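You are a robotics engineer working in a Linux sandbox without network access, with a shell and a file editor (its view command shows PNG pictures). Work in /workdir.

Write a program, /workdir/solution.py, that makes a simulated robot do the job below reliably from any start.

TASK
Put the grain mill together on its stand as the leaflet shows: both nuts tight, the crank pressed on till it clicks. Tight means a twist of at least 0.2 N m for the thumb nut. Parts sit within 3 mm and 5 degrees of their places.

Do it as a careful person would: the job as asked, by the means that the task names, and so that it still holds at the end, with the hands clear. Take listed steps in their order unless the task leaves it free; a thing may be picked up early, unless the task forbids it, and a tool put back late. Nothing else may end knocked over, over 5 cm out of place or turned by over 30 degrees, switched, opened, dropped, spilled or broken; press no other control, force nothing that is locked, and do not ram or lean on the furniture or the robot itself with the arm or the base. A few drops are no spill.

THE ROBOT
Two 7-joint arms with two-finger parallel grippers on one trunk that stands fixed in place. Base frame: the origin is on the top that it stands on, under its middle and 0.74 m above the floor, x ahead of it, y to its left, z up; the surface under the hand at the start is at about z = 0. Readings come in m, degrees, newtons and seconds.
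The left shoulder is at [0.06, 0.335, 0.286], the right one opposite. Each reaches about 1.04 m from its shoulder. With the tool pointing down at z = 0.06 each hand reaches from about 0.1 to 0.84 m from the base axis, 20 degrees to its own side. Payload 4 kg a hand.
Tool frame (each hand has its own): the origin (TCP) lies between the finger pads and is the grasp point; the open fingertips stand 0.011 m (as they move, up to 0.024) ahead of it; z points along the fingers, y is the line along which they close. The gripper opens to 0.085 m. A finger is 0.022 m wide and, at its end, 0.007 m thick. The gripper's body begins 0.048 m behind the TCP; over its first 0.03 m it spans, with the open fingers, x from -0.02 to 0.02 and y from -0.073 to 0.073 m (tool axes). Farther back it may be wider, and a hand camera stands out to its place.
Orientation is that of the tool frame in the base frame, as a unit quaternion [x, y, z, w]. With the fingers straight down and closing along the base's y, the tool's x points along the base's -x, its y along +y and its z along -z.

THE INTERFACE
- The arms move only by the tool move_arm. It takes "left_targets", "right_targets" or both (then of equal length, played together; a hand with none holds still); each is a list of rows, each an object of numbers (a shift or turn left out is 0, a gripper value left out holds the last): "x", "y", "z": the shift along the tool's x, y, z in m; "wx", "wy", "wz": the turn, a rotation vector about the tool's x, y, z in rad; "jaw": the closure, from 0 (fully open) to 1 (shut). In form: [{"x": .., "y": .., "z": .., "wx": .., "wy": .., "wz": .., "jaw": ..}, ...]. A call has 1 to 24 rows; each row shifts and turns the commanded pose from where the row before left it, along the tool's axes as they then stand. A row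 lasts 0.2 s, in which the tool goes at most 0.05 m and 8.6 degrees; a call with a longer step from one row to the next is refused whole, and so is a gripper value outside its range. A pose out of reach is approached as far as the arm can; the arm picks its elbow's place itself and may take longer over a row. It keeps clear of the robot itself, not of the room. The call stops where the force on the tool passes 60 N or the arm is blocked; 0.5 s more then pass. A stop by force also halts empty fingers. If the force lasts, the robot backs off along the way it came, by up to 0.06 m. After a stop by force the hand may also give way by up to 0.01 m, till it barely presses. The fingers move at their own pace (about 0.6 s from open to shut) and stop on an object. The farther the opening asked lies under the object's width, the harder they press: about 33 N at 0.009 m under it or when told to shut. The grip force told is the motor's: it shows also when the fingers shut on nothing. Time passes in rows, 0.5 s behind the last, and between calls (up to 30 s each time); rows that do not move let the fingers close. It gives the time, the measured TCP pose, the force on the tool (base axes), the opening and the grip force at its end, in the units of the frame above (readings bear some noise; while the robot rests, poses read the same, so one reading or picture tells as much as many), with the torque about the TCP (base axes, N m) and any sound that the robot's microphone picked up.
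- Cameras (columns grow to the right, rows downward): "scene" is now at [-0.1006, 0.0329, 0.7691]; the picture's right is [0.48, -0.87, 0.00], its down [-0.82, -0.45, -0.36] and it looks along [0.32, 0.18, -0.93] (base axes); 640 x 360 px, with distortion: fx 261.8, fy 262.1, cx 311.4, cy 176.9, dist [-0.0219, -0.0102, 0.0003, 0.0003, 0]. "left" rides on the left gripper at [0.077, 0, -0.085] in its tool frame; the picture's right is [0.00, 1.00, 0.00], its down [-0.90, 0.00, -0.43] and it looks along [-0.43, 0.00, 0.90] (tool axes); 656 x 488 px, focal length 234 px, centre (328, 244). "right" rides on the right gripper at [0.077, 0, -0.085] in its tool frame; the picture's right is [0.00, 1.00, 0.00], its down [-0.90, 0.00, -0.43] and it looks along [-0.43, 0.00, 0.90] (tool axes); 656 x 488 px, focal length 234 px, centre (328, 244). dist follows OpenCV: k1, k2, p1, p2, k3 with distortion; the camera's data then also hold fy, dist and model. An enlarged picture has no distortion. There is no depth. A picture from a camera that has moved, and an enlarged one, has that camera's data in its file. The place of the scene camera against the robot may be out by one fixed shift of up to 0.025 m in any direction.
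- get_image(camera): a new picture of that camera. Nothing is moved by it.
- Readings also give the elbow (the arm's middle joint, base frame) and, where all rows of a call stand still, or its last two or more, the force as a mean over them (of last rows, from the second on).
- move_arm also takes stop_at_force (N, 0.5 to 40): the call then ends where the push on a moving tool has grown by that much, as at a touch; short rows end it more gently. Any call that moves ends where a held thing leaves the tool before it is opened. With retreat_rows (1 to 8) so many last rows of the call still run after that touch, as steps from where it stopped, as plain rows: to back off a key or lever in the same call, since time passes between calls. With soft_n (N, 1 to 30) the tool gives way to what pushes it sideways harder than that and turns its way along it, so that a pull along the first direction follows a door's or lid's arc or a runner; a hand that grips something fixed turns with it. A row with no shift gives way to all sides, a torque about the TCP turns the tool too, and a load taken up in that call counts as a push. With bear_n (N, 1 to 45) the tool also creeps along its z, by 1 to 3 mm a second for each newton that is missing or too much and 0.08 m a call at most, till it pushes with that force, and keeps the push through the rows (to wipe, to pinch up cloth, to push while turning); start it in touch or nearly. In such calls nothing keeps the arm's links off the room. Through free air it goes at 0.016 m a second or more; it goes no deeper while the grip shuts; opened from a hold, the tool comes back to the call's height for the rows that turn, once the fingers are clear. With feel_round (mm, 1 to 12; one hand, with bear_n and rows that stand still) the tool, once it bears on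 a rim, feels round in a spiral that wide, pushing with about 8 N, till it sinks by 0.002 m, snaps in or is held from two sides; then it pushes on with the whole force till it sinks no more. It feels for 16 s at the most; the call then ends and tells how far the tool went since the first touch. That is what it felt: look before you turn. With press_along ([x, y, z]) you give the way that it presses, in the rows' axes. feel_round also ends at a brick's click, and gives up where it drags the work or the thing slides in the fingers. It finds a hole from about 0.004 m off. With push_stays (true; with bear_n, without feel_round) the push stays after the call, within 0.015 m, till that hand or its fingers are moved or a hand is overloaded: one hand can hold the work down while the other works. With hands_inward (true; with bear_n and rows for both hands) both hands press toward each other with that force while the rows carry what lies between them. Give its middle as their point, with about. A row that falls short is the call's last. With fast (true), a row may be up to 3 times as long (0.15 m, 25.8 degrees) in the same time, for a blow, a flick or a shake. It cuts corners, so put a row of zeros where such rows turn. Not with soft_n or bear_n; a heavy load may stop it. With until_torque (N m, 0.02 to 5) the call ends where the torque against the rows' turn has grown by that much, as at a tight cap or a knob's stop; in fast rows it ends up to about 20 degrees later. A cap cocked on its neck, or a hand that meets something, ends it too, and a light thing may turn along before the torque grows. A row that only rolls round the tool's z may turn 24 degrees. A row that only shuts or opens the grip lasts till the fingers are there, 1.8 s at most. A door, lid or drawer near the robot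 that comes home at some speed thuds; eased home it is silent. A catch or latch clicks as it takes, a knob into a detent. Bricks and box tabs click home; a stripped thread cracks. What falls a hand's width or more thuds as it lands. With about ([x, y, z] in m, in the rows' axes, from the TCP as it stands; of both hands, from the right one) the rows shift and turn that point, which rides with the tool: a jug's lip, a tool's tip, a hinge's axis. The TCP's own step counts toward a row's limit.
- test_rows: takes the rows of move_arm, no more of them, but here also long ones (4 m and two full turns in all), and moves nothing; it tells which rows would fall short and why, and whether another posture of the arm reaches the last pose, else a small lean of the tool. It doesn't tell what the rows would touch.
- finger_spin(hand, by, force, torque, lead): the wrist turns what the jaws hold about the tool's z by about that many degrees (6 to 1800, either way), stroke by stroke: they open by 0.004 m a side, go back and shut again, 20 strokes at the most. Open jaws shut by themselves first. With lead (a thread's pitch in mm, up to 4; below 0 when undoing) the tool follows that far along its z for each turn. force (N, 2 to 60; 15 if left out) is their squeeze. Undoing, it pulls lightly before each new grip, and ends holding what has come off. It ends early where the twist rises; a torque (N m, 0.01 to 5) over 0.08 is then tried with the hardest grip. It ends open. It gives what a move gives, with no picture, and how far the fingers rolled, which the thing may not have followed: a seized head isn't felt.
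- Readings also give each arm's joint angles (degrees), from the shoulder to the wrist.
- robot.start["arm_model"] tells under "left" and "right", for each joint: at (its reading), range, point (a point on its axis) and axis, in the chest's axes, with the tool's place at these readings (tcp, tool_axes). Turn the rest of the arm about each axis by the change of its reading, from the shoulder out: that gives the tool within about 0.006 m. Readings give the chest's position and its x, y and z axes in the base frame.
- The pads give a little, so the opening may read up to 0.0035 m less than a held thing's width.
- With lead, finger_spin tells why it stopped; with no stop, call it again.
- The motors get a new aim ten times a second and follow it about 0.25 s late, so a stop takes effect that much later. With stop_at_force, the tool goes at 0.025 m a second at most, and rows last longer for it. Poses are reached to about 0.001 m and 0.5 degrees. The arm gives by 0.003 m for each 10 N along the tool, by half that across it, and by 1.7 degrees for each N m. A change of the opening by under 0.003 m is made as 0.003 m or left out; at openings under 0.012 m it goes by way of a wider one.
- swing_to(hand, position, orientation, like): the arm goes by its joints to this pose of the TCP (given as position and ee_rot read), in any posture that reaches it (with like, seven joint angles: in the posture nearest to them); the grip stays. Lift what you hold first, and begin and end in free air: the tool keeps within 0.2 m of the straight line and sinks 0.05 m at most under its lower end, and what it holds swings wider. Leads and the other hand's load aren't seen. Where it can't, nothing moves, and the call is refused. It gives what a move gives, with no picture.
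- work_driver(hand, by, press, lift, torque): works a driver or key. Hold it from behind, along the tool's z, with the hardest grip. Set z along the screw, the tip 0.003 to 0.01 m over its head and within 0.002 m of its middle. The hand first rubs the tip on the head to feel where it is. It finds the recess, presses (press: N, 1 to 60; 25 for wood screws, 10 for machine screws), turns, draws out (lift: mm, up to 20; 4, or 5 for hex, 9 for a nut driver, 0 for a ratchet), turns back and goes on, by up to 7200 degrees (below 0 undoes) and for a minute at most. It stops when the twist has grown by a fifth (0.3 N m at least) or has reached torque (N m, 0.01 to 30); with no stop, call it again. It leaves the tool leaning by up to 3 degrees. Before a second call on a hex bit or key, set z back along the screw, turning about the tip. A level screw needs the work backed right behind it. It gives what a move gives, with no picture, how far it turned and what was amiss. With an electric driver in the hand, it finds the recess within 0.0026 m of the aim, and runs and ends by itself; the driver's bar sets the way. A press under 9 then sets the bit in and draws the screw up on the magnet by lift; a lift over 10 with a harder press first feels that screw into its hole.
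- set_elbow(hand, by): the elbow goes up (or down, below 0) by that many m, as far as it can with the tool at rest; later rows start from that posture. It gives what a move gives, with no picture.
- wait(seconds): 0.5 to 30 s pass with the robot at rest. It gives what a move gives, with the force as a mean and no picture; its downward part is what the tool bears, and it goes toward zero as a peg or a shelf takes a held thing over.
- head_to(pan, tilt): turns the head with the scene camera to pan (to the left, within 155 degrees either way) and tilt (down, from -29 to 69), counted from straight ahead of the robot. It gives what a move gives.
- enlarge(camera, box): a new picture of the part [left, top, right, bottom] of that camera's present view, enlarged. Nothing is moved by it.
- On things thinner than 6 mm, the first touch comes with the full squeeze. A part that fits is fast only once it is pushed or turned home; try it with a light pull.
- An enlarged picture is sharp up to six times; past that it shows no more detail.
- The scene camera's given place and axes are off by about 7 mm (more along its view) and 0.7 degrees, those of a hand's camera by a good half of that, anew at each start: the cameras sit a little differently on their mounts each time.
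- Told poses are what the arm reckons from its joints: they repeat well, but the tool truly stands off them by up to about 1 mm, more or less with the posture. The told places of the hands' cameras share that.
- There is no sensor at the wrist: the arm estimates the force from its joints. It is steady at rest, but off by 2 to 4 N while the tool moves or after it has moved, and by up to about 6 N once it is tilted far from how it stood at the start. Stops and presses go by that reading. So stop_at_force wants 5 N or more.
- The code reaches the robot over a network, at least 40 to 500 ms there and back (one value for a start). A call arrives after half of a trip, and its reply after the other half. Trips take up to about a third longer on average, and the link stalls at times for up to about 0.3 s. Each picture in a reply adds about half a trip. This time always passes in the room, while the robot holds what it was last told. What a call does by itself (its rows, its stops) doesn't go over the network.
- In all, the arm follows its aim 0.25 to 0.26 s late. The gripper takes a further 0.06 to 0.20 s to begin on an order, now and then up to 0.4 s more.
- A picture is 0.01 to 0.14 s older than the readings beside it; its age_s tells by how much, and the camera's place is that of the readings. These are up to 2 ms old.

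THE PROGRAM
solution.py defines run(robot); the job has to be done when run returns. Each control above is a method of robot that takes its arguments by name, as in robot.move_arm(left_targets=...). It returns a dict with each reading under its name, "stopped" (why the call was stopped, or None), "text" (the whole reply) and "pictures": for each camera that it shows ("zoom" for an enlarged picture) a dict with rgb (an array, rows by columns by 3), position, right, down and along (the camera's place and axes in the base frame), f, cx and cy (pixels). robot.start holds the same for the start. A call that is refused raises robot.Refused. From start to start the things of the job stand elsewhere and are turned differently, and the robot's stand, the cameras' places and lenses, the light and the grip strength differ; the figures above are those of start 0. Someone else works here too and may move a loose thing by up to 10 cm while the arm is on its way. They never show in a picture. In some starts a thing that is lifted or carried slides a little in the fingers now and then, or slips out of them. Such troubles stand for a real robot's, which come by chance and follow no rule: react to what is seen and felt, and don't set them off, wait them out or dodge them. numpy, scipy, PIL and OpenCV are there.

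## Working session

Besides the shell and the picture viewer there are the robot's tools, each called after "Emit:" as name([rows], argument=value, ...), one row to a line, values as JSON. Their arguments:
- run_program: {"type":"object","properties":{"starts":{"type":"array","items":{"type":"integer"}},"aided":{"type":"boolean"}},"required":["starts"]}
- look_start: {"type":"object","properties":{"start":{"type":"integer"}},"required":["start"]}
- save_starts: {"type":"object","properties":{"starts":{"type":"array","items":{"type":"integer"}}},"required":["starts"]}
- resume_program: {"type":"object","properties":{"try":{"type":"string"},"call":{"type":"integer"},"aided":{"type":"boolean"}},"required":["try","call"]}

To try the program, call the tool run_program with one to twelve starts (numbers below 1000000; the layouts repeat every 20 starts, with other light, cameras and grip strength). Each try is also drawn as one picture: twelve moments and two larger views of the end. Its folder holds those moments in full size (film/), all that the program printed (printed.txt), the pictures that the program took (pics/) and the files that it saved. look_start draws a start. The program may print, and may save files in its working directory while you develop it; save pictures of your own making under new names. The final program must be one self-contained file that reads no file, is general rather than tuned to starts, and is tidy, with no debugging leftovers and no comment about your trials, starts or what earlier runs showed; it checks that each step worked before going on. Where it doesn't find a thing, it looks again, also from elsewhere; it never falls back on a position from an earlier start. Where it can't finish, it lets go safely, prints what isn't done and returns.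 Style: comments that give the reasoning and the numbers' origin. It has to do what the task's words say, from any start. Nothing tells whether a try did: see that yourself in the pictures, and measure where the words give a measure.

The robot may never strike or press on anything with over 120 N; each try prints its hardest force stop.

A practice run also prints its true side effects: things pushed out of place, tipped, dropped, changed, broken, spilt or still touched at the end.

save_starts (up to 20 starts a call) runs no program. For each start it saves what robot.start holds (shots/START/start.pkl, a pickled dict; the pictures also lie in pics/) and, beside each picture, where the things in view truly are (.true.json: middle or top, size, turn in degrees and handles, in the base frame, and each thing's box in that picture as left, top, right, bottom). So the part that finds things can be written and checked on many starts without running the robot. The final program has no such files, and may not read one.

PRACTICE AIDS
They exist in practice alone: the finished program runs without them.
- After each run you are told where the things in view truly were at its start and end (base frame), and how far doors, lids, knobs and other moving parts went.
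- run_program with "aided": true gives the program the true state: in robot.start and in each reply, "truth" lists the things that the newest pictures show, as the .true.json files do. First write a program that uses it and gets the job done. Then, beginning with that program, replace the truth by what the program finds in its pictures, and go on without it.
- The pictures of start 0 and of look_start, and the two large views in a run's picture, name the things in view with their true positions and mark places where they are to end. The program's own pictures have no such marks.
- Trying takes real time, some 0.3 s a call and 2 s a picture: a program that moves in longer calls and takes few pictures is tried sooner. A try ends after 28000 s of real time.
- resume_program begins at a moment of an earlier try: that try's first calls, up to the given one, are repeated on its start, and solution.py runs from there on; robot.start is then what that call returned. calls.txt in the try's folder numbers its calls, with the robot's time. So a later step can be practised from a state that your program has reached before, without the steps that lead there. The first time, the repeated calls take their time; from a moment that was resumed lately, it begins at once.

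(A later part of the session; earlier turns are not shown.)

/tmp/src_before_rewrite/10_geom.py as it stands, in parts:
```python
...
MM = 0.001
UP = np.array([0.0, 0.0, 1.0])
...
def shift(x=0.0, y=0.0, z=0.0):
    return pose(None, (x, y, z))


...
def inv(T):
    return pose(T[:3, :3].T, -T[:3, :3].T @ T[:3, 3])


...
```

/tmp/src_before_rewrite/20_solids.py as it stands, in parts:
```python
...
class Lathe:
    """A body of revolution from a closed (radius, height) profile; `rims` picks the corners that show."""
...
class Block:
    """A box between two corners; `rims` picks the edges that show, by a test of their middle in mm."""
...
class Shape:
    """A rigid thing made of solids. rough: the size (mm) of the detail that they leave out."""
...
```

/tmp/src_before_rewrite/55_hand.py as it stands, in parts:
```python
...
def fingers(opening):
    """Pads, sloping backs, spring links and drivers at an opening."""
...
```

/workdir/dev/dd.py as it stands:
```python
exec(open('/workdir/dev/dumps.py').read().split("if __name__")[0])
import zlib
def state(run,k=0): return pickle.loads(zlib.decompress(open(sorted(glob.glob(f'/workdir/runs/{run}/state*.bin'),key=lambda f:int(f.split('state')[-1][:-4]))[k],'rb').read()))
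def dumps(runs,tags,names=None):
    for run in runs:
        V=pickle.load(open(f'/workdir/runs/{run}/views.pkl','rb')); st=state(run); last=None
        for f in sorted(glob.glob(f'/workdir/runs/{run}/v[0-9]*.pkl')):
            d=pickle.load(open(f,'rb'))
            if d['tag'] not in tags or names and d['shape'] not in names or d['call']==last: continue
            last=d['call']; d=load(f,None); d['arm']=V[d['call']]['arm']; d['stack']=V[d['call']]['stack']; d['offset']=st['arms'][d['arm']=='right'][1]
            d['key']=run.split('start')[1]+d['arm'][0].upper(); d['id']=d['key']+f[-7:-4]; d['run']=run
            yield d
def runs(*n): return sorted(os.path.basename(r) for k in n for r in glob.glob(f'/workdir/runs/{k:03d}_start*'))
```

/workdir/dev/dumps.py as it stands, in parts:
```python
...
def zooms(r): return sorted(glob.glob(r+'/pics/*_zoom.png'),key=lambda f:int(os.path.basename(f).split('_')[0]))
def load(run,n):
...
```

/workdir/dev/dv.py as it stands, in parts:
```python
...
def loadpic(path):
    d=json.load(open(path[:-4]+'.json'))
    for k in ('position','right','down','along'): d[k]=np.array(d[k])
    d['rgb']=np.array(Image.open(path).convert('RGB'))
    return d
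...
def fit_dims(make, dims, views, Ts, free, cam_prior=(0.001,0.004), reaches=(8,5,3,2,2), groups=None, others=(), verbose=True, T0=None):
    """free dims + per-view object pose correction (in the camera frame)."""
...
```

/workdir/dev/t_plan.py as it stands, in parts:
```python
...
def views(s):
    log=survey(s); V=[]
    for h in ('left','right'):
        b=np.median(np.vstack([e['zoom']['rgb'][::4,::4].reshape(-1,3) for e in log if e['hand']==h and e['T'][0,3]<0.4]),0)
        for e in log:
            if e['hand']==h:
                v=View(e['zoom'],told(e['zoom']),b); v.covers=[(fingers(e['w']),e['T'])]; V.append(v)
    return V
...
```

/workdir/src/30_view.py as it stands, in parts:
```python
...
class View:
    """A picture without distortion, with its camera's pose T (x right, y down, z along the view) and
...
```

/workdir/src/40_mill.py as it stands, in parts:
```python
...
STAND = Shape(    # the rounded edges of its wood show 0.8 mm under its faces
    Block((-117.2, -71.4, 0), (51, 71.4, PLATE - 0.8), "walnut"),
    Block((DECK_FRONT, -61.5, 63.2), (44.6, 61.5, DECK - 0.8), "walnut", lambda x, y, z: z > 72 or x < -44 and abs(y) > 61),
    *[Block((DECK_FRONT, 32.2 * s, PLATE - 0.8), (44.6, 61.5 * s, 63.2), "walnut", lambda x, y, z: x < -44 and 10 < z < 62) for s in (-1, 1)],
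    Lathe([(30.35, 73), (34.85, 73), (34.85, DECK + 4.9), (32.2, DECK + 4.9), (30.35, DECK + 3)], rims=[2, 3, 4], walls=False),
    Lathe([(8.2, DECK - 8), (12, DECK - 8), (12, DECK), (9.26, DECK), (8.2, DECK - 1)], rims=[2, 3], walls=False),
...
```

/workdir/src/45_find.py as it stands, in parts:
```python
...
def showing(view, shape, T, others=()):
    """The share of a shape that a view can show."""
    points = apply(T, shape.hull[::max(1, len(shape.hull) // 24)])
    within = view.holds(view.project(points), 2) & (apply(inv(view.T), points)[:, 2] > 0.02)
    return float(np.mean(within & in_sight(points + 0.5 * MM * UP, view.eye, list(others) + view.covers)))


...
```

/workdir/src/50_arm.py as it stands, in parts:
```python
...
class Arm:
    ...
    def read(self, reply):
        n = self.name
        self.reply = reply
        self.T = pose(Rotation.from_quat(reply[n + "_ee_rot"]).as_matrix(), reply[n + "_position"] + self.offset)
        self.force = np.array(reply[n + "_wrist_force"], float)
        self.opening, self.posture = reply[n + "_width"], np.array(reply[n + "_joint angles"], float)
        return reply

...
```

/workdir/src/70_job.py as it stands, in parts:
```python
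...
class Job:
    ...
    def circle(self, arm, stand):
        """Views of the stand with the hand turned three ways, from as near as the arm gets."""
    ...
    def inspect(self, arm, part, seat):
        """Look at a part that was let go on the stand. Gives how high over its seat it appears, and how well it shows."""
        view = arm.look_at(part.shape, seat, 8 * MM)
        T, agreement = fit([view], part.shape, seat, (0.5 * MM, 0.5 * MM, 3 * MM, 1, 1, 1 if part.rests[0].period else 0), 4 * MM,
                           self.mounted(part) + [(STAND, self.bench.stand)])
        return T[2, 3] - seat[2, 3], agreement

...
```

```bash
cd /workdir && export OMP_NUM_THREADS=1; cat > dev/m_stand2.py <<'E'
exec(open('/workdir/dev/dd.py').read())
import inspect
def stand(x0=-117.2,x1=51,w=71.4,zp=9.2,df=44.6,dw=61.5,zd=73.2,zu=63.2,sw=32.2,r1=30.35,r2=32.2,r3=34.85,zr=78.9,zr2=77,b1=9.26,b2=12,zb=74,sr=4.1,sx0=-61.9,sx1=-103.7,sy=59.8,sz=11.2,py=52,pt=183.5,pr=2,z0=0):
    return Shape(Block((x0,-w,z0),(x1,w,zp)),Block((-df,-dw,zu),(df,dw,zd),None,lambda x,y,z:z>72 or x<-43 and abs(y)>60),
    *[Block((-df,sw*s,zp),(df,dw*s,zu),None,lambda x,y,z:x<-43 and 12<z<60) for s in (-1,1)],
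    Lathe([(r1,73),(r3,73),(r3,zr),(r2,zr),(r1,zr2)],rims=[2,3,4],walls=False),
    Lathe([(8.2,66),(b2,66),(b2,zb),(b1,zb),(8.2,73)],rims=[2,3],walls=False),
    *[circle(sr,x,y,sz) for x in (sx0,sx1) for y in (-sy,sy)],
    *[Lathe([(0,74),(3,74),(3,pt-1),(pr,pt),(0,pt)],at=(0,y,0),rims=[3]) for y in (-py,py)])
V=[];Ts=[]
for run in runs(17):
    st=state(run); L=pickle.load(open(f'runs/{run}/views.pkl','rb')); Z=zooms(f'runs/{run}')
    for i,e in enumerate(L[:20]):
        cam,off=st['arms'][e['arm']=='right'][:2]
        v=View(loadpic(Z[i]),shift(*off+1.5*MM*UP)@e['tool']@cam); v.covers=[(fingers(e['opening']),e['tool'])]
        if i not in(0,7) and showing(v,STAND,st['stand'])>0.75: V.append(v); Ts.append(st['stand'])
print(len(V))
dims={k:float(q.default) for k,q in inspect.signature(stand).parameters.items()}
d,T=fit_dims(stand,dims,V,Ts,[k for k in dims if k not in('zu',)],cam_prior=(5e-4,5e-4,1.5e-4,1e-3,1e-3,1e-3),reaches=(4,3,2,2))
print(np.mean([(inv(a)@b)[:3,3] for a,b in zip(Ts,T)],0)*1e3)
E
python3 dev/m_stand2.py | cut -c1-900
```

```text
40
x0=-117.65(±0.07), x1=51.56(±0.04), w=71.69(±0.05), zp=10.03(±0.24), df=44.60(±0.03), dw=61.64(±0.04), zd=74.26(±0.19), sw=32.29(±0.05), r1=30.36(±0.02), r2=32.14(±0.02), r3=34.89(±0.02), zr=80.31(±0.19), zr2=78.24(±0.19), b1=8.05(±0.03), b2=12.13(±0.02), zb=74.97(±0.21), sr=4.02(±0.02), sx0=-61.97(±0.05), sx1=-103.80(±0.07), sy=59.77(±0.04), sz=12.82(±0.24), py=51.91(±0.04), pt=185.15(±0.15), pr=1.97(±0.02), z0=4.10(±0.33)
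med res [0.29, 0.29, 0.26, 0.25, 0.12, 0.15, 0.13, 0.17, 0.2, 0.16, 0.23, 0.15, 0.38, 0.23, 0.13, 0.17, 0.16, 0.12, 0.16, 0.14, 0.3, 0.22, 0.43, 0.3, 0.16, 0.19, 0.2, 0.35, 0.44, 0.33, 0.2, 0.17, 0.23, 0.21, 0.12, 0.15, 0.15, 0.13, 0.15, 0.14]
[ 0.0132 -0.0462  0.    ]
```

```bash
cd /workdir; ls; ls dev src; wc -l src/*.py; cat src/10_geom.py src/20_solids.py
```

```text
dev
pics
runs
shots
solution.py
src
start0
dev:
ba0.py
base.py
build.sh
data.py
dd.py
dumps.py
dv.py
e1.py
e2.py
e3.py
e4.py
e5.py
e6.py
e7.py
e8.py
ed.py
hook.py
kinds.py
lg.sh
m_finger.py
m_parts.py
m_stand.py
m_stand2.py
mont.py
recal.py
resume.sh
show2.py
show_survey.py
t_find.py
t_holds.py
t_lay.py
t_leaf.py
t_plan.py
t_relief.py
t_way.py
truth.py

src:
10_geom.py
20_solids.py
30_view.py
40_mill.py
45_find.py
50_arm.py
55_hand.py
60_parts.py
65_plan.py
70_job.py
   74 src/10_geom.py
  141 src/20_solids.py
  231 src/30_view.py
   44 src/40_mill.py
  106 src/45_find.py
  236 src/50_arm.py
  140 src/55_hand.py
   73 src/60_parts.py
  186 src/65_plan.py
  475 src/70_job.py
 1706 total
import itertools

import cv2
import numpy as np
from scipy import ndimage
from scipy.spatial.transform import Rotation

MM = 0.001
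UP = np.array([0.0, 0.0, 1.0])


# ----------------------------------------------------------------------------------------------
# Poses: 4 x 4 matrices, lengths in m, angles in degrees unless a name says otherwise
# ----------------------------------------------------------------------------------------------

def pose(rot=None, pos=(0.0, 0.0, 0.0)):
    T = np.eye(4)
    if rot is not None:
        T[:3, :3] = rot
    T[:3, 3] = pos
    return T


def shift(x=0.0, y=0.0, z=0.0):
    return pose(None, (x, y, z))


def exp_rot(rad):
    return cv2.Rodrigues(np.asarray(rad, float))[0]


def log_rot(rot):
    return Rotation.from_matrix(rot).as_rotvec()


def turn(axis, degrees):
    return pose(exp_rot(np.eye(3)["xyz".index(axis)] * np.radians(degrees)))


def twist(v):
    """The pose for a shift v[:3] and a rotation vector v[3:]."""
    return pose(exp_rot(v[3:]), v[:3])


def inv(T):
    return pose(T[:3, :3].T, -T[:3, :3].T @ T[:3, 3])


def apply(T, points):
    return np.asarray(points, float) @ T[:3, :3].T + T[:3, 3]


def unit(v):
    return v / np.maximum(np.linalg.norm(v, axis=-1, keepdims=True), 1e-12)


def wrap(degrees, period=360.0):
    return (degrees + period / 2) % period - period / 2


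def heading(v):
    return np.degrees(np.arctan2(v[1], v[0]))


def lean(T):
    """The angle of a pose's z from the vertical."""
    return np.degrees(np.arccos(np.clip(T[2, 2], -1, 1)))


def apart(A, B):
    """Distance and angle between two poses."""
    return np.linalg.norm(A[:3, 3] - B[:3, 3]), np.degrees(np.linalg.norm(log_rot(A[:3, :3].T @ B[:3, :3])))


# ----------------------------------------------------------------------------------------------
# Solids: they give the edges that a camera sees and tell what a ray hits. Sizes are given in mm.
# ----------------------------------------------------------------------------------------------

class Lathe:
    """A body of revolution from a closed (radius, height) profile; `rims` picks the corners that show."""

    def __init__(self, profile, paint=None, at=(0, 0, 0), along="z", rims=None, walls=True):
        self.profile = np.array(profile, float) * MM
        self.paint, self.walls = paint, walls
        self.T = shift(*np.array(at, float) * MM) @ turn("y", 90 if along == "x" else 0)
        self.rims = [i for i in range(len(profile)) if profile[i][0] > 0] if rims is None else rims
        self.sides = list(zip(self.profile, np.roll(self.profile, -1, axis=0)))

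    def edges(self, eye, step):
        points, ways = [np.zeros((0, 3))], [np.zeros((0, 3))]
        for r, z in self.profile[self.rims]:
            a = np.linspace(0, 2 * np.pi, max(12, int(2 * np.pi * r / step)), endpoint=False)
            points.append(np.column_stack([r * np.cos(a), r * np.sin(a), np.full(len(a), z)]))
            ways.append(np.column_stack([-np.sin(a), np.cos(a), np.zeros(len(a))]))
        # The outline of a wall lies where the line of sight grazes it. Profiles run outward along
        # the underside, so the outer walls are those that rise.
        for (r0, z0), (r1, z1) in self.sides if self.walls else ():
            if z1 - z0 < 2 * MM:
                continue
            graze = (r0 + (r1 - r0) / (z1 - z0) * (eye[2] - z0)) / max(np.hypot(eye[0], eye[1]), 1e-9)
            if abs(graze) < 1:
                for a in np.arctan2(eye[1], eye[0]) + np.array([-1, 1]) * np.arccos(graze):
                    p, w = line_samples([r0 * np.cos(a), r0 * np.sin(a), z0], [r1 * np.cos(a), r1 * np.sin(a), z1], step)
                    points.append(p)
                    ways.append(w)
        return np.vstack(points), np.vstack(ways)

    def hit(self, start, way, near):
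        """How far each ray goes to the surface (inf if it misses); hits nearer than `near` don't count."""
        best = np.full(len(way), np.inf)
        a0 = way[:, 0] ** 2 + way[:, 1] ** 2
        b0 = start[:, 0] * way[:, 0] + start[:, 1] * way[:, 1]
        c0 = start[:, 0] ** 2 + start[:, 1] ** 2
        with np.errstate(divide="ignore", invalid="ignore"):
            for (r0, z0), (r1, z1) in self.sides:
                if abs(z1 - z0) < 1e-6:
                    t = (z0 - start[:, 2]) / way[:, 2]
                    rr = c0 + t * (2 * b0 + t * a0)
                    best = np.where((t > near) & (rr > min(r0, r1) ** 2) & (rr < max(r0, r1) ** 2) & (t < best), t, best)
                elif max(r0, r1) > 0:
                    slope = (r1 - r0) / (z1 - z0)
                    r, dr = r0 + slope * (start[:, 2] - z0), slope * way[:, 2]
                    a, b, c = a0 - dr * dr, b0 - r * dr, c0 - r * r
                    root = np.sqrt(b * b - a * c)
                    for t in ((-b - root) / a, (-b + root) / a):
                        z = start[:, 2] + t * way[:, 2]
                        best = np.where((t > near) & (z > min(z0, z1)) & (z < max(z0, z1)) & (t < best), t, best)
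        return best

    def hull(self):
        a = np.linspace(0, 2 * np.pi, 16, endpoint=False)
        return np.vstack([np.column_stack([r * np.cos(a), r * np.sin(a), np.full(16, z)]) for r, z in self.profile])

    def surface(self, step):
        rings = np.vstack([np.linspace(a, b, 2 + int(np.linalg.norm(b - a) / step)) for a, b in self.sides])
        return np.array([(r * np.cos(a), r * np.sin(a), z) for r, z in rings
                         for a in np.linspace(0, 2 * np.pi, 4 + int(2 * np.pi * r / step), endpoint=False)])


class Block:
    """A box between two corners; `rims` picks the edges that show, by a test of their middle in mm."""

    def __init__(self, low, high, paint=None, rims=None):
        self.low, self.high = np.minimum(low, high) * MM, np.maximum(low, high) * MM
        self.paint, self.T = paint, np.eye(4)
        corners = self.hull()
        self.lines = [(a, b) for a, b in itertools.combinations(corners, 2)
                      if np.count_nonzero(a != b) == 1 and (rims is None or rims(*((a + b) / 2 / MM)))]

    def edges(self, eye, step):
        found = [line_samples(a, b, step) for a, b in self.lines] + [(np.zeros((0, 3)),) * 2]
        return np.vstack([f[0] for f in found]), np.vstack([f[1] for f in found])

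    def hit(self, start, way, near):
        with np.errstate(divide="ignore", invalid="ignore"):
            t0, t1 = (self.low - start) / way, (self.high - start) / way
        enter, leave = np.nanmax(np.minimum(t0, t1), axis=1), np.nanmin(np.maximum(t0, t1), axis=1)
        return np.where(leave > np.maximum(enter, near), np.maximum(enter, near), np.inf)

    def hull(self):
        return np.array(list(itertools.product(*zip(self.low, self.high))))

    def surface(self, step):
        ticks = [np.linspace(a, b, 2 + int((b - a) / step)) for a, b in zip(self.low, self.high)]
        points = np.stack(np.meshgrid(*ticks), axis=-1).reshape(-1, 3)
        return points[np.any((points == self.low) | (points == self.high), axis=1)]


def line_samples(a, b, step):
    a, b = np.asarray(a, float), np.asarray(b, float)
    n = max(1, int(np.linalg.norm(b - a) / step))
    return a + (b - a) * ((np.arange(n) + 0.5) / n)[:, None], np.tile(unit(b - a), (n, 1))


class Shape:
    """A rigid thing made of solids. rough: the size (mm) of the detail that they leave out."""

    def __init__(self, *solids, rough=0.1):
        self.solids, self.rough = solids, rough * MM
        self.hull = np.vstack([apply(s.T, s.hull()) for s in solids])
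        self.middle = (self.hull.min(0) + self.hull.max(0)) / 2
        self.size = self.hull.max(0) - self.hull.min(0)

    def edges(self, eye, step):
        found = [(s.T, *s.edges(apply(inv(s.T), eye), step)) for s in self.solids]
        return np.vstack([apply(T, p) for T, p, _ in found]), np.vstack([w @ T[:3, :3].T for T, _, w in found])

    def surface(self, step=5 * MM):
        return np.vstack([apply(s.T, s.surface(step)) for s in self.solids])

    def hits(self, start, way, near=0.0):
        """One row for each solid: how far each ray goes to it."""
        start = np.broadcast_to(start, way.shape)
        return np.array([s.hit((start - s.T[:3, 3]) @ s.T[:3, :3], way @ s.T[:3, :3], near) for s in self.solids])


def heights(shape, T, places):
    """How high a shape stands over each (x, y) place; -inf beside it."""
    above = np.column_stack([places.reshape(-1, 2), np.ones(places.size // 2)])
    down = np.tile(unit(-T[2, :3] + 1e-6), (len(above), 1))
    return 1 - shape.hits(apply(inv(T), above), down).min(0).reshape(places.shape[:-1])


def in_sight(points, eye, things):
    """Which points see the eye past the (shape, pose) things."""
    way = unit(eye - points)
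    far = np.linalg.norm(eye - points, axis=1)
    clear = np.ones(len(points), bool)
    for shape, T in things:
        back = inv(T)
        # A ray that starts on an outline grazes its own surface, so the first 0.7 mm are free.
        clear &= shape.hits(apply(back, points), way @ back[:3, :3].T, 0.7 * MM).min(0) > far
    return clear
```

```bash
cd /workdir; cat src/30_view.py src/40_mill.py
```

```text
# ----------------------------------------------------------------------------------------------
# Pictures, and fitting a shape's edges to them
# ----------------------------------------------------------------------------------------------

class View:
    """A picture without distortion, with its camera's pose T (x right, y down, z along the view) and
    the colour that the bench has in it."""

    def __init__(self, picture, T, bench=None):
        self.T, self.bench = T, bench
        self.rgb = np.ascontiguousarray(picture["rgb"])
        self.f = float(picture["f"])
        self.centre = np.array([picture["cx"], picture["cy"]], float) - 0.5     # OpenCV counts from a pixel's middle
        self.size = np.array(self.rgb.shape[1::-1])
        self.covers = []        # (shape, pose) of what stands in the way: the hand's own fingers
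        self.maps = {}          # images worked out from the picture, as bytes to save memory
        # On a log scale an edge is as strong in the shade as in the light; the offset keeps the
        # grain of the darkest parts from growing with it.
        self.tone = cv2.GaussianBlur(np.log(self.rgb.astype(np.float32) + 25), (0, 0), 0.8)

    @property
    def eye(self):
        return self.T[:3, 3]

    def pixels(self, in_camera):
        return self.centre + self.f * in_camera[..., :2] / np.maximum(in_camera[..., 2:], 1e-3)

    def project(self, points):
        return self.pixels(apply(inv(self.T), points))

    def rays(self, pixels):
        xy = (np.asarray(pixels, float) - self.centre) / self.f
        return unit(np.concatenate([xy, np.ones(xy.shape[:-1] + (1,))], axis=-1) @ self.T[:3, :3].T)

    def on_level(self, pixels, z):
        way = self.rays(pixels)
        return self.eye + way * (z - self.eye[2]) / way[..., 2:]

    def scale(self, point):
        """Pixels per m at a point."""
        return self.f / max(apply(inv(self.T), point)[2], 0.02)

    def holds(self, pixels, margin=0):
        return np.all((pixels >= margin) & (pixels <= self.size - 1 - margin), axis=-1)

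    def sample(self, pixels, image=None):
        xy = np.asarray(pixels, np.float32)
        flat = xy.reshape(-1, xy.shape[-2], 2)
        out = cv2.remap(self.tone if image is None else image, flat, None, cv2.INTER_LINEAR, borderMode=cv2.BORDER_REPLICATE)
        return out.reshape(xy.shape[:-1] + (-1,))

    def paint(self, name):
        """How well each pixel fits a paint, from 0 to 1. The bench's colour serves as the white balance."""
        if name not in self.maps:
            r, g, b = cv2.split(cv2.GaussianBlur(self.rgb.astype(np.float32), (0, 0), 1.0) * np.float32(BENCH_RGB / self.bench))
            total = r + g + b + 10
            hues = np.log(total / np.float32(BENCH_RGB.sum() + 10)), (r - b) / total, (2 * g - r - b) / total
            self.maps[name] = np.uint8(255 * np.prod([np.clip(np.minimum(h - low, high - h) / blur + 0.5, 0, 1)
                                                      for h, (low, high), blur in zip(hues, PAINTS[name], (0.25, 0.04, 0.02))], axis=0))
        return self.maps[name] / np.float32(255)

    def steepness(self):
        """A weight for each pixel: 1 where it looks straight down, a half at 25 degrees off that."""
        coarse = np.stack(np.meshgrid(*[(np.arange(16) + 0.5) * n / 16 for n in self.size]), axis=-1)
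        return cv2.resize(np.float32(np.maximum(-self.rays(coarse)[..., 2], 0) ** 7), self.rgb.shape[1::-1])

    def from_above(self, image, z, grid, outside=0.0):
        """An image of this view, redrawn on the grid as if all of it lay at the height z."""
        K = np.array([[self.f, 0, self.centre[0]], [0, self.f, self.centre[1]], [0, 0, 1]])
        H = K @ inv(self.T)[:3] @ np.array([[0, grid.step, grid.low[0]], [grid.step, 0, grid.low[1]], [0, 0, z], [0, 0, 1]])
        out = cv2.warpPerspective(image, H, grid.shape[::-1], flags=cv2.INTER_LINEAR | cv2.WARP_INVERSE_MAP, borderValue=outside)
        behind = H[2, 0] * np.arange(grid.shape[1]) + (H[2, 1] * np.arange(grid.shape[0]) + H[2, 2])[:, None] < 0.02
        out[behind] = outside
        return out


class Grid:
    """Cells on the bench: rows along x, columns along y."""

    def __init__(self, low, high, step):
        self.low, self.step = np.array(low, float), step
        self.shape = tuple(int(n) for n in np.round((np.array(high) - low) / step) + 1)
        self.places = self.low + step * np.stack(np.indices(self.shape), axis=-1)

    def cells(self, points):
        at = np.clip(np.round((points[..., :2] - self.low) / self.step).astype(int), 0, np.array(self.shape) - 1)
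        return at[..., 0], at[..., 1]


BENCH = Grid((-0.15, -1.0), (0.85, 1.0), 2 * MM)
BENCH_RGB = np.array([140.0, 118.0, 85.0])
# For each paint the range of: log brightness against the bench, (R - B) / sum and (2G - R - B) / sum.
PAINTS = {
    "bench": ((-1.0, 0.7), (0.11, 0.215), (0.012, 0.07)),
    "white": ((-0.25, 2.0), (-0.05, 0.09), (-0.03, 0.04)),
    "tin": ((-0.85, 1.0), (-0.06, 0.10), (-0.03, 0.04)),
    "iron": ((-4.0, -0.45), (-0.08, 0.16), (-0.02, 0.045)),
    "red": ((-1.4, 0.4), (0.18, 0.60), (-0.60, -0.12)),
    "green": ((-1.8, 0.3), (-0.20, 0.18), (0.12, 0.90)),
    "brass": ((-1.1, 0.8), (0.23, 0.60), (0.045, 0.22)),
    "teak": ((-1.5, 0.3), (0.18, 0.36), (-0.045, 0.025)),
    "walnut": ((-2.2, -0.35), (0.02, 0.26), (-0.12, -0.012)),
}


class Trace:
    """The edges of a shape that show in a view, and the picture's edges across each of them."""

    def __init__(self, view, shape, T, reach, others=(), spacing=7.0):
        self.view = view
        step = spacing / view.scale(apply(T, shape.middle))
        local, ways = shape.edges(apply(inv(T), view.eye), step)
        points = apply(T, local)
        at = view.project(points)
        own = in_sight(points, view.eye, [(shape, T)])
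        keep = own & view.holds(at, 3) & (apply(inv(view.T), points)[:, 2] > 0.02)
        keep[keep] = in_sight(points[keep], view.eye, list(others) + view.covers)
        self.keep, self.share = keep, keep.sum() / max(own.sum(), 1)
        self.local, self.at = local[keep], at[keep]
        along = unit(view.project(apply(T, self.local + 0.1 * MM * ways[keep])) - self.at)
        self.normal = np.column_stack([-along[:, 1], along[:, 0]])
        self.offsets = np.arange(-np.ceil(reach) - 1, np.ceil(reach) + 1.1)
        self.strength = np.zeros((len(self.at), len(self.offsets)))
        if len(self.at):
            # Three lines side by side average the grain away.
            across = self.at[:, None] + self.offsets[None, :, None] * self.normal[:, None]
            half = 0.5 * self.normal[:, None]
            slope = sum(view.sample(across + k * along[:, None] + half) - view.sample(across + k * along[:, None] - half)
                        for k in (-1.5, 0, 1.5)) / 3
            self.strength = np.sqrt((slope ** 2).mean(axis=2))

    def match(self):
        """For each sample the nearest clear edge: its offset in pixels and a weight from 0 to 1."""
        s = self.strength
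        if not len(s):
            return np.zeros(0), np.zeros(0)
        left, mid, right = s[:, :-2], s[:, 1:-1], s[:, 2:]
        offsets = self.offsets[1:-1]
        merit = np.where((mid >= left) & (mid > right), clarity(mid), 0) * np.exp(-(offsets / offsets[-1]) ** 2)
        rows, best = np.arange(len(s)), merit.argmax(axis=1)
        a, b, c = left[rows, best], mid[rows, best], right[rows, best]
        fine = np.clip(0.5 * (a - c) / np.minimum(a - 2 * b + c, -1e-9), -0.5, 0.5)
        return offsets[best] + fine, np.where(merit[rows, best] > 0, clarity(b), 0)


def clarity(strength):
    """0 for wood grain and noise (under about 0.015 a pixel on the log scale), 1 for a clear edge."""
    return strength ** 2 / (strength ** 2 + 0.035 ** 2)


def fit(views, shape, T, freedom, reach, others=(), frame=None):
    """Move a shape so that its edges lie on those of the views.

    freedom: how far it may be off along and about the axes of `frame` (three shifts in m, three turns
    in degrees; 0 holds it). reach: how far the edges may lie off at first, in m.
    Gives the pose and the share of its edges that were found."""
    frame = T @ shift(*shape.middle) if frame is None else frame
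    sigma = np.r_[freedom[:3], np.radians(freedom[3:])]
    free = np.flatnonzero(sigma)
    x, rest = np.zeros(len(free)), inv(frame) @ T

    def posed(x):
        v = np.zeros(6)
        v[free] = x * sigma[free]
        return frame @ twist(v) @ rest

    widest = max(2.0, reach * max(v.scale(apply(T, shape.middle)) for v in views))
    for pixels in np.geomspace(widest, 2.0, 2 + int(np.log2(widest / 2) * 1.5)):
        traces = [Trace(v, shape, posed(x), pixels, others) for v in views]
        found = [t.match() for t in traces]
        offset, weight = np.concatenate([f[0] for f in found]), np.concatenate([f[1] for f in found])
        if len(offset) < 8:
            return posed(x), 0.0

        def miss(x):
            P = posed(x)
            return np.concatenate([np.sum((t.view.project(apply(P, t.local)) - t.at) * t.normal, 1) for t in traces]) - offset

        x, r = descend(miss, x, weight, max(pixels / 3, 0.7))
    return posed(x), float(np.mean(weight * np.exp(-(r / 1.3) ** 2)))


def descend(miss, x, weight, spread):
    """Least squares that lets go of misses beyond `spread` pixels; x has a prior of 0 with a sigma of 1.
    Neighbouring samples err together, so each counts as if it were good to 1.2 pixels only."""
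    r = miss(x)
    J = np.column_stack([(miss(x + 1e-3 * e) - r) / 1e-3 for e in np.eye(len(x))] + [np.zeros((len(r), 0))])
    for _ in range(6):
        w = weight / (1 + (r / spread) ** 2) ** 2 / 1.2 ** 2
        step = np.linalg.solve(J.T @ (J * w[:, None]) + np.eye(len(x)), -J.T @ (w * r) - x)
        x, r = x + step, r + J @ step
    return x, r


def edge_maps(tone):
    """How clear an edge each pixel has, across each of eight directions."""
    gx, gy = cv2.Sobel(tone, cv2.CV_32F, 1, 0) / 8, cv2.Sobel(tone, cv2.CV_32F, 0, 1) / 8
    xx, xy, yy = (gx * gx).mean(2), (gx * gy).mean(2), (gy * gy).mean(2)
    maps = []
    for a in np.arange(8) * np.pi / 8:
        c, s = np.float32(np.cos(a)), np.float32(np.sin(a))
        across = np.maximum(c * c * xx + 2 * c * s * xy + s * s * yy, 0)
        maps.append(clarity(np.sqrt(across)) * (across / (xx + yy + 1e-9)) ** 3)
    return maps


def slide(view, shape, T, reach, others=(), along=None):
    """Search a reach (m) round a pose for the shift at which most edges agree. The shape keeps to the
    plane whose normal is `along` (level, if left out). Gives the pose and its agreement."""
    middle = apply(T, shape.middle)
    shrink = min(1.0, 2500 / view.scale(middle), 50 / (reach * view.scale(middle)))
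    shrink = 2.0 ** (np.floor(np.log2(shrink) * 2) / 2)
    if shrink not in view.maps:
        small = cv2.resize(view.tone, None, fx=shrink, fy=shrink, interpolation=cv2.INTER_AREA)
        view.maps[shrink] = np.pad(np.uint8(255 * np.array(edge_maps(small))), ((0, 0), (52, 52), (52, 52)), constant_values=13)
    maps, r = view.maps[shrink], int(np.clip(reach * view.scale(middle) * shrink, 1, 50))
    trace = Trace(view, shape, T, 0, others, spacing=4 / shrink)
    if len(trace.at) < 8:
        return T, 0.0
    ways = np.round(np.arctan2(trace.normal[:, 1], trace.normal[:, 0]) * 8 / np.pi).astype(int) % 8
    total = np.zeros((2 * r + 1, 2 * r + 1), np.float32)
    for (u, v), k in zip(np.round((trace.at + 0.5) * shrink - 0.5).astype(int) + 52, ways):
        total += maps[k, v - r:v + r + 1, u - r:u + r + 1]
    total = cv2.GaussianBlur(total, (0, 0), 0.7) / (255 * len(ways))
    v, u = np.unravel_index(total.argmax(), total.shape)
    seen = apply(T, trace.local.mean(0))
    way = view.rays(view.project(seen) + np.array([u - r, v - r]) / shrink)
    normal = UP if along is None else along
    return shift(*(view.eye + way * ((seen - view.eye) @ normal) / (way @ normal) - seen)) @ T, float(total[v, u])


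# ----------------------------------------------------------------------------------------------
# The mill. Sizes (mm) are measured on its parts; each has its origin in the middle of its underside.
# ----------------------------------------------------------------------------------------------

PLATE, DECK, DECK_FRONT = 10.0, 74.0, -44.6     # the stand's origin is under the spindle, x to its back
POST_Y, POST_TOP, SPINDLE_TOP = 52.0, 183.5, 202.0


def circle(radius, x, y, z):
    return Lathe([(radius, 0), (radius + 0.01, 0)], at=(x, y, z + 0.01), rims=[0], walls=False)


POSTS = [Lathe([(0, DECK), (3, DECK), (3, POST_TOP - 1), (2, POST_TOP), (0, POST_TOP)], at=(0, y, 0), rims=[3])
         for y in (-POST_Y, POST_Y)]
STAND = Shape(    # the rounded edges of its wood show 0.8 mm under its faces
    Block((-117.2, -71.4, 0), (51, 71.4, PLATE - 0.8), "walnut"),
    Block((DECK_FRONT, -61.5, 63.2), (44.6, 61.5, DECK - 0.8), "walnut", lambda x, y, z: z > 72 or x < -44 and abs(y) > 61),
    *[Block((DECK_FRONT, 32.2 * s, PLATE - 0.8), (44.6, 61.5 * s, 63.2), "walnut", lambda x, y, z: x < -44 and 10 < z < 62) for s in (-1, 1)],
    Lathe([(30.35, 73), (34.85, 73), (34.85, DECK + 4.9), (32.2, DECK + 4.9), (30.35, DECK + 3)], rims=[2, 3, 4], walls=False),
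    Lathe([(8.2, DECK - 8), (12, DECK - 8), (12, DECK), (9.26, DECK), (8.2, DECK - 1)], rims=[2, 3], walls=False),
    *[circle(4.1, x, y, PLATE + 1.2) for x in (-61.9, -103.7) for y in (-59.8, 59.8)],
    *POSTS)
BIN = Shape(    # 80 x 60 x 46 with 4 mm walls; its rounded edges show 0.4 mm inside of that
    Block((-39.6, -29.6, 0), (39.6, 29.6, 4), "teak", lambda x, y, z: z < 1),
    *[Block((-39.6, 26.2 * s, 0), (39.6, 29.6 * s, 45.7), "teak", lambda x, y, z: z > 45 and x == 0 or abs(y) > 29 and 1 < z < 45) for s in (-1, 1)],
    *[Block((36.2 * s, -29.6, 0), (39.6 * s, 29.6, 45.7), "teak", lambda x, y, z: z > 45 and y == 0) for s in (-1, 1)],
    Lathe([(0, 0), (6, 0), (7.9, 2), (7.9, 20), (0, 20)], "brass", at=(-59.6, 0, 29), along="x", rims=[2]), rough=0.55)
BUSH = Shape(Lathe([(5.3, 0), (6.9, 0), (8, 1.1), (8, 8), (11.8, 8), (11.8, 18), (6.5, 18), (5.3, 17)], "white"), rough=0.2)
SPINDLE = Shape(Lathe([(0, 0), (3.9, 0), (5, 1.1), (5, 16), (8.85, 16), (8.85, 21), (5, 21), (5, 132.6), (3.6, 134), (0, 134)]))
HOLDER = Shape(Block((-30, -30, 0), (30, 30, 5), "teak"), Block((-23.8, -23.8, 5), (23.8, 23.8, 30), "teak", lambda x, y, z: z > 6))
SPACER = Shape(Lathe([(6.6, 0), (9.7, 0), (9.7, 9), (6.6, 9), (5.4, 7.8), (5.4, 1.2)], "red"), rough=0.2)
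CONE = Shape(Lathe([(5.7, 0), (16.5, 0), (10.3, 26), (5.7, 26)], "iron"), rough=0.45)
HOUSING = Shape(Lathe([(21.15, 0), (29.9, 0), (29.9, 38), (27.2, 38), (25.9, 36.8), (25.9, 26.2), (21.15, 26.2)], "green"))
RING_BURR = Shape(Lathe([(18.6, 0), (25.4, 0), (25.4, 22.7), (24.2, 24), (21.05, 24), (18.6, 21.45)], "iron", rims=[1, 2, 3, 4, 5]))
HOPPER = Shape(Lathe([(26.1, 0), (29.9, 0), (29.9, 15.4), (44, 37.7), (44, 46), (41.25, 46), (41.25, 38.5), (26.1, 15.4)], "tin"))
BRIDGE = Shape(Block((-64, -13, 0), (64, 13, 10), "green"), circle(8.4, 0, 0, 10), *[circle(3.65, x, 0, 10) for x in (-POST_Y, POST_Y)])
NUT = Shape(Lathe([(3.3, 0), (5.8, 0), (5.8, 4), (12.7, 4), (12.7, 13), (12, 14), (3.3, 14)], "brass", rims=[0, 1, 3, 5, 6]), rough=0.35)
SETTING_RING = Shape(Lathe([(6.1, 0), (15.65, 0), (15.65, 10), (6.1, 10)], "iron"), rough=0.35)
CRANK = Shape(
    Lathe([(0, 14), (5.4, 14), (5.4, 1.3), (6.7, 0), (11, 0), (11, 17), (0, 17)], "tin"),
    Block((8, -6.9, 0), (82, 6.9, 4.7), "tin"),
    Lathe([(0, 4.7), (7, 4.7), (12, 16), (12, 32), (6.9, 37), (0, 37)], "red", at=(72, 0, 0), rims=[4]))
```

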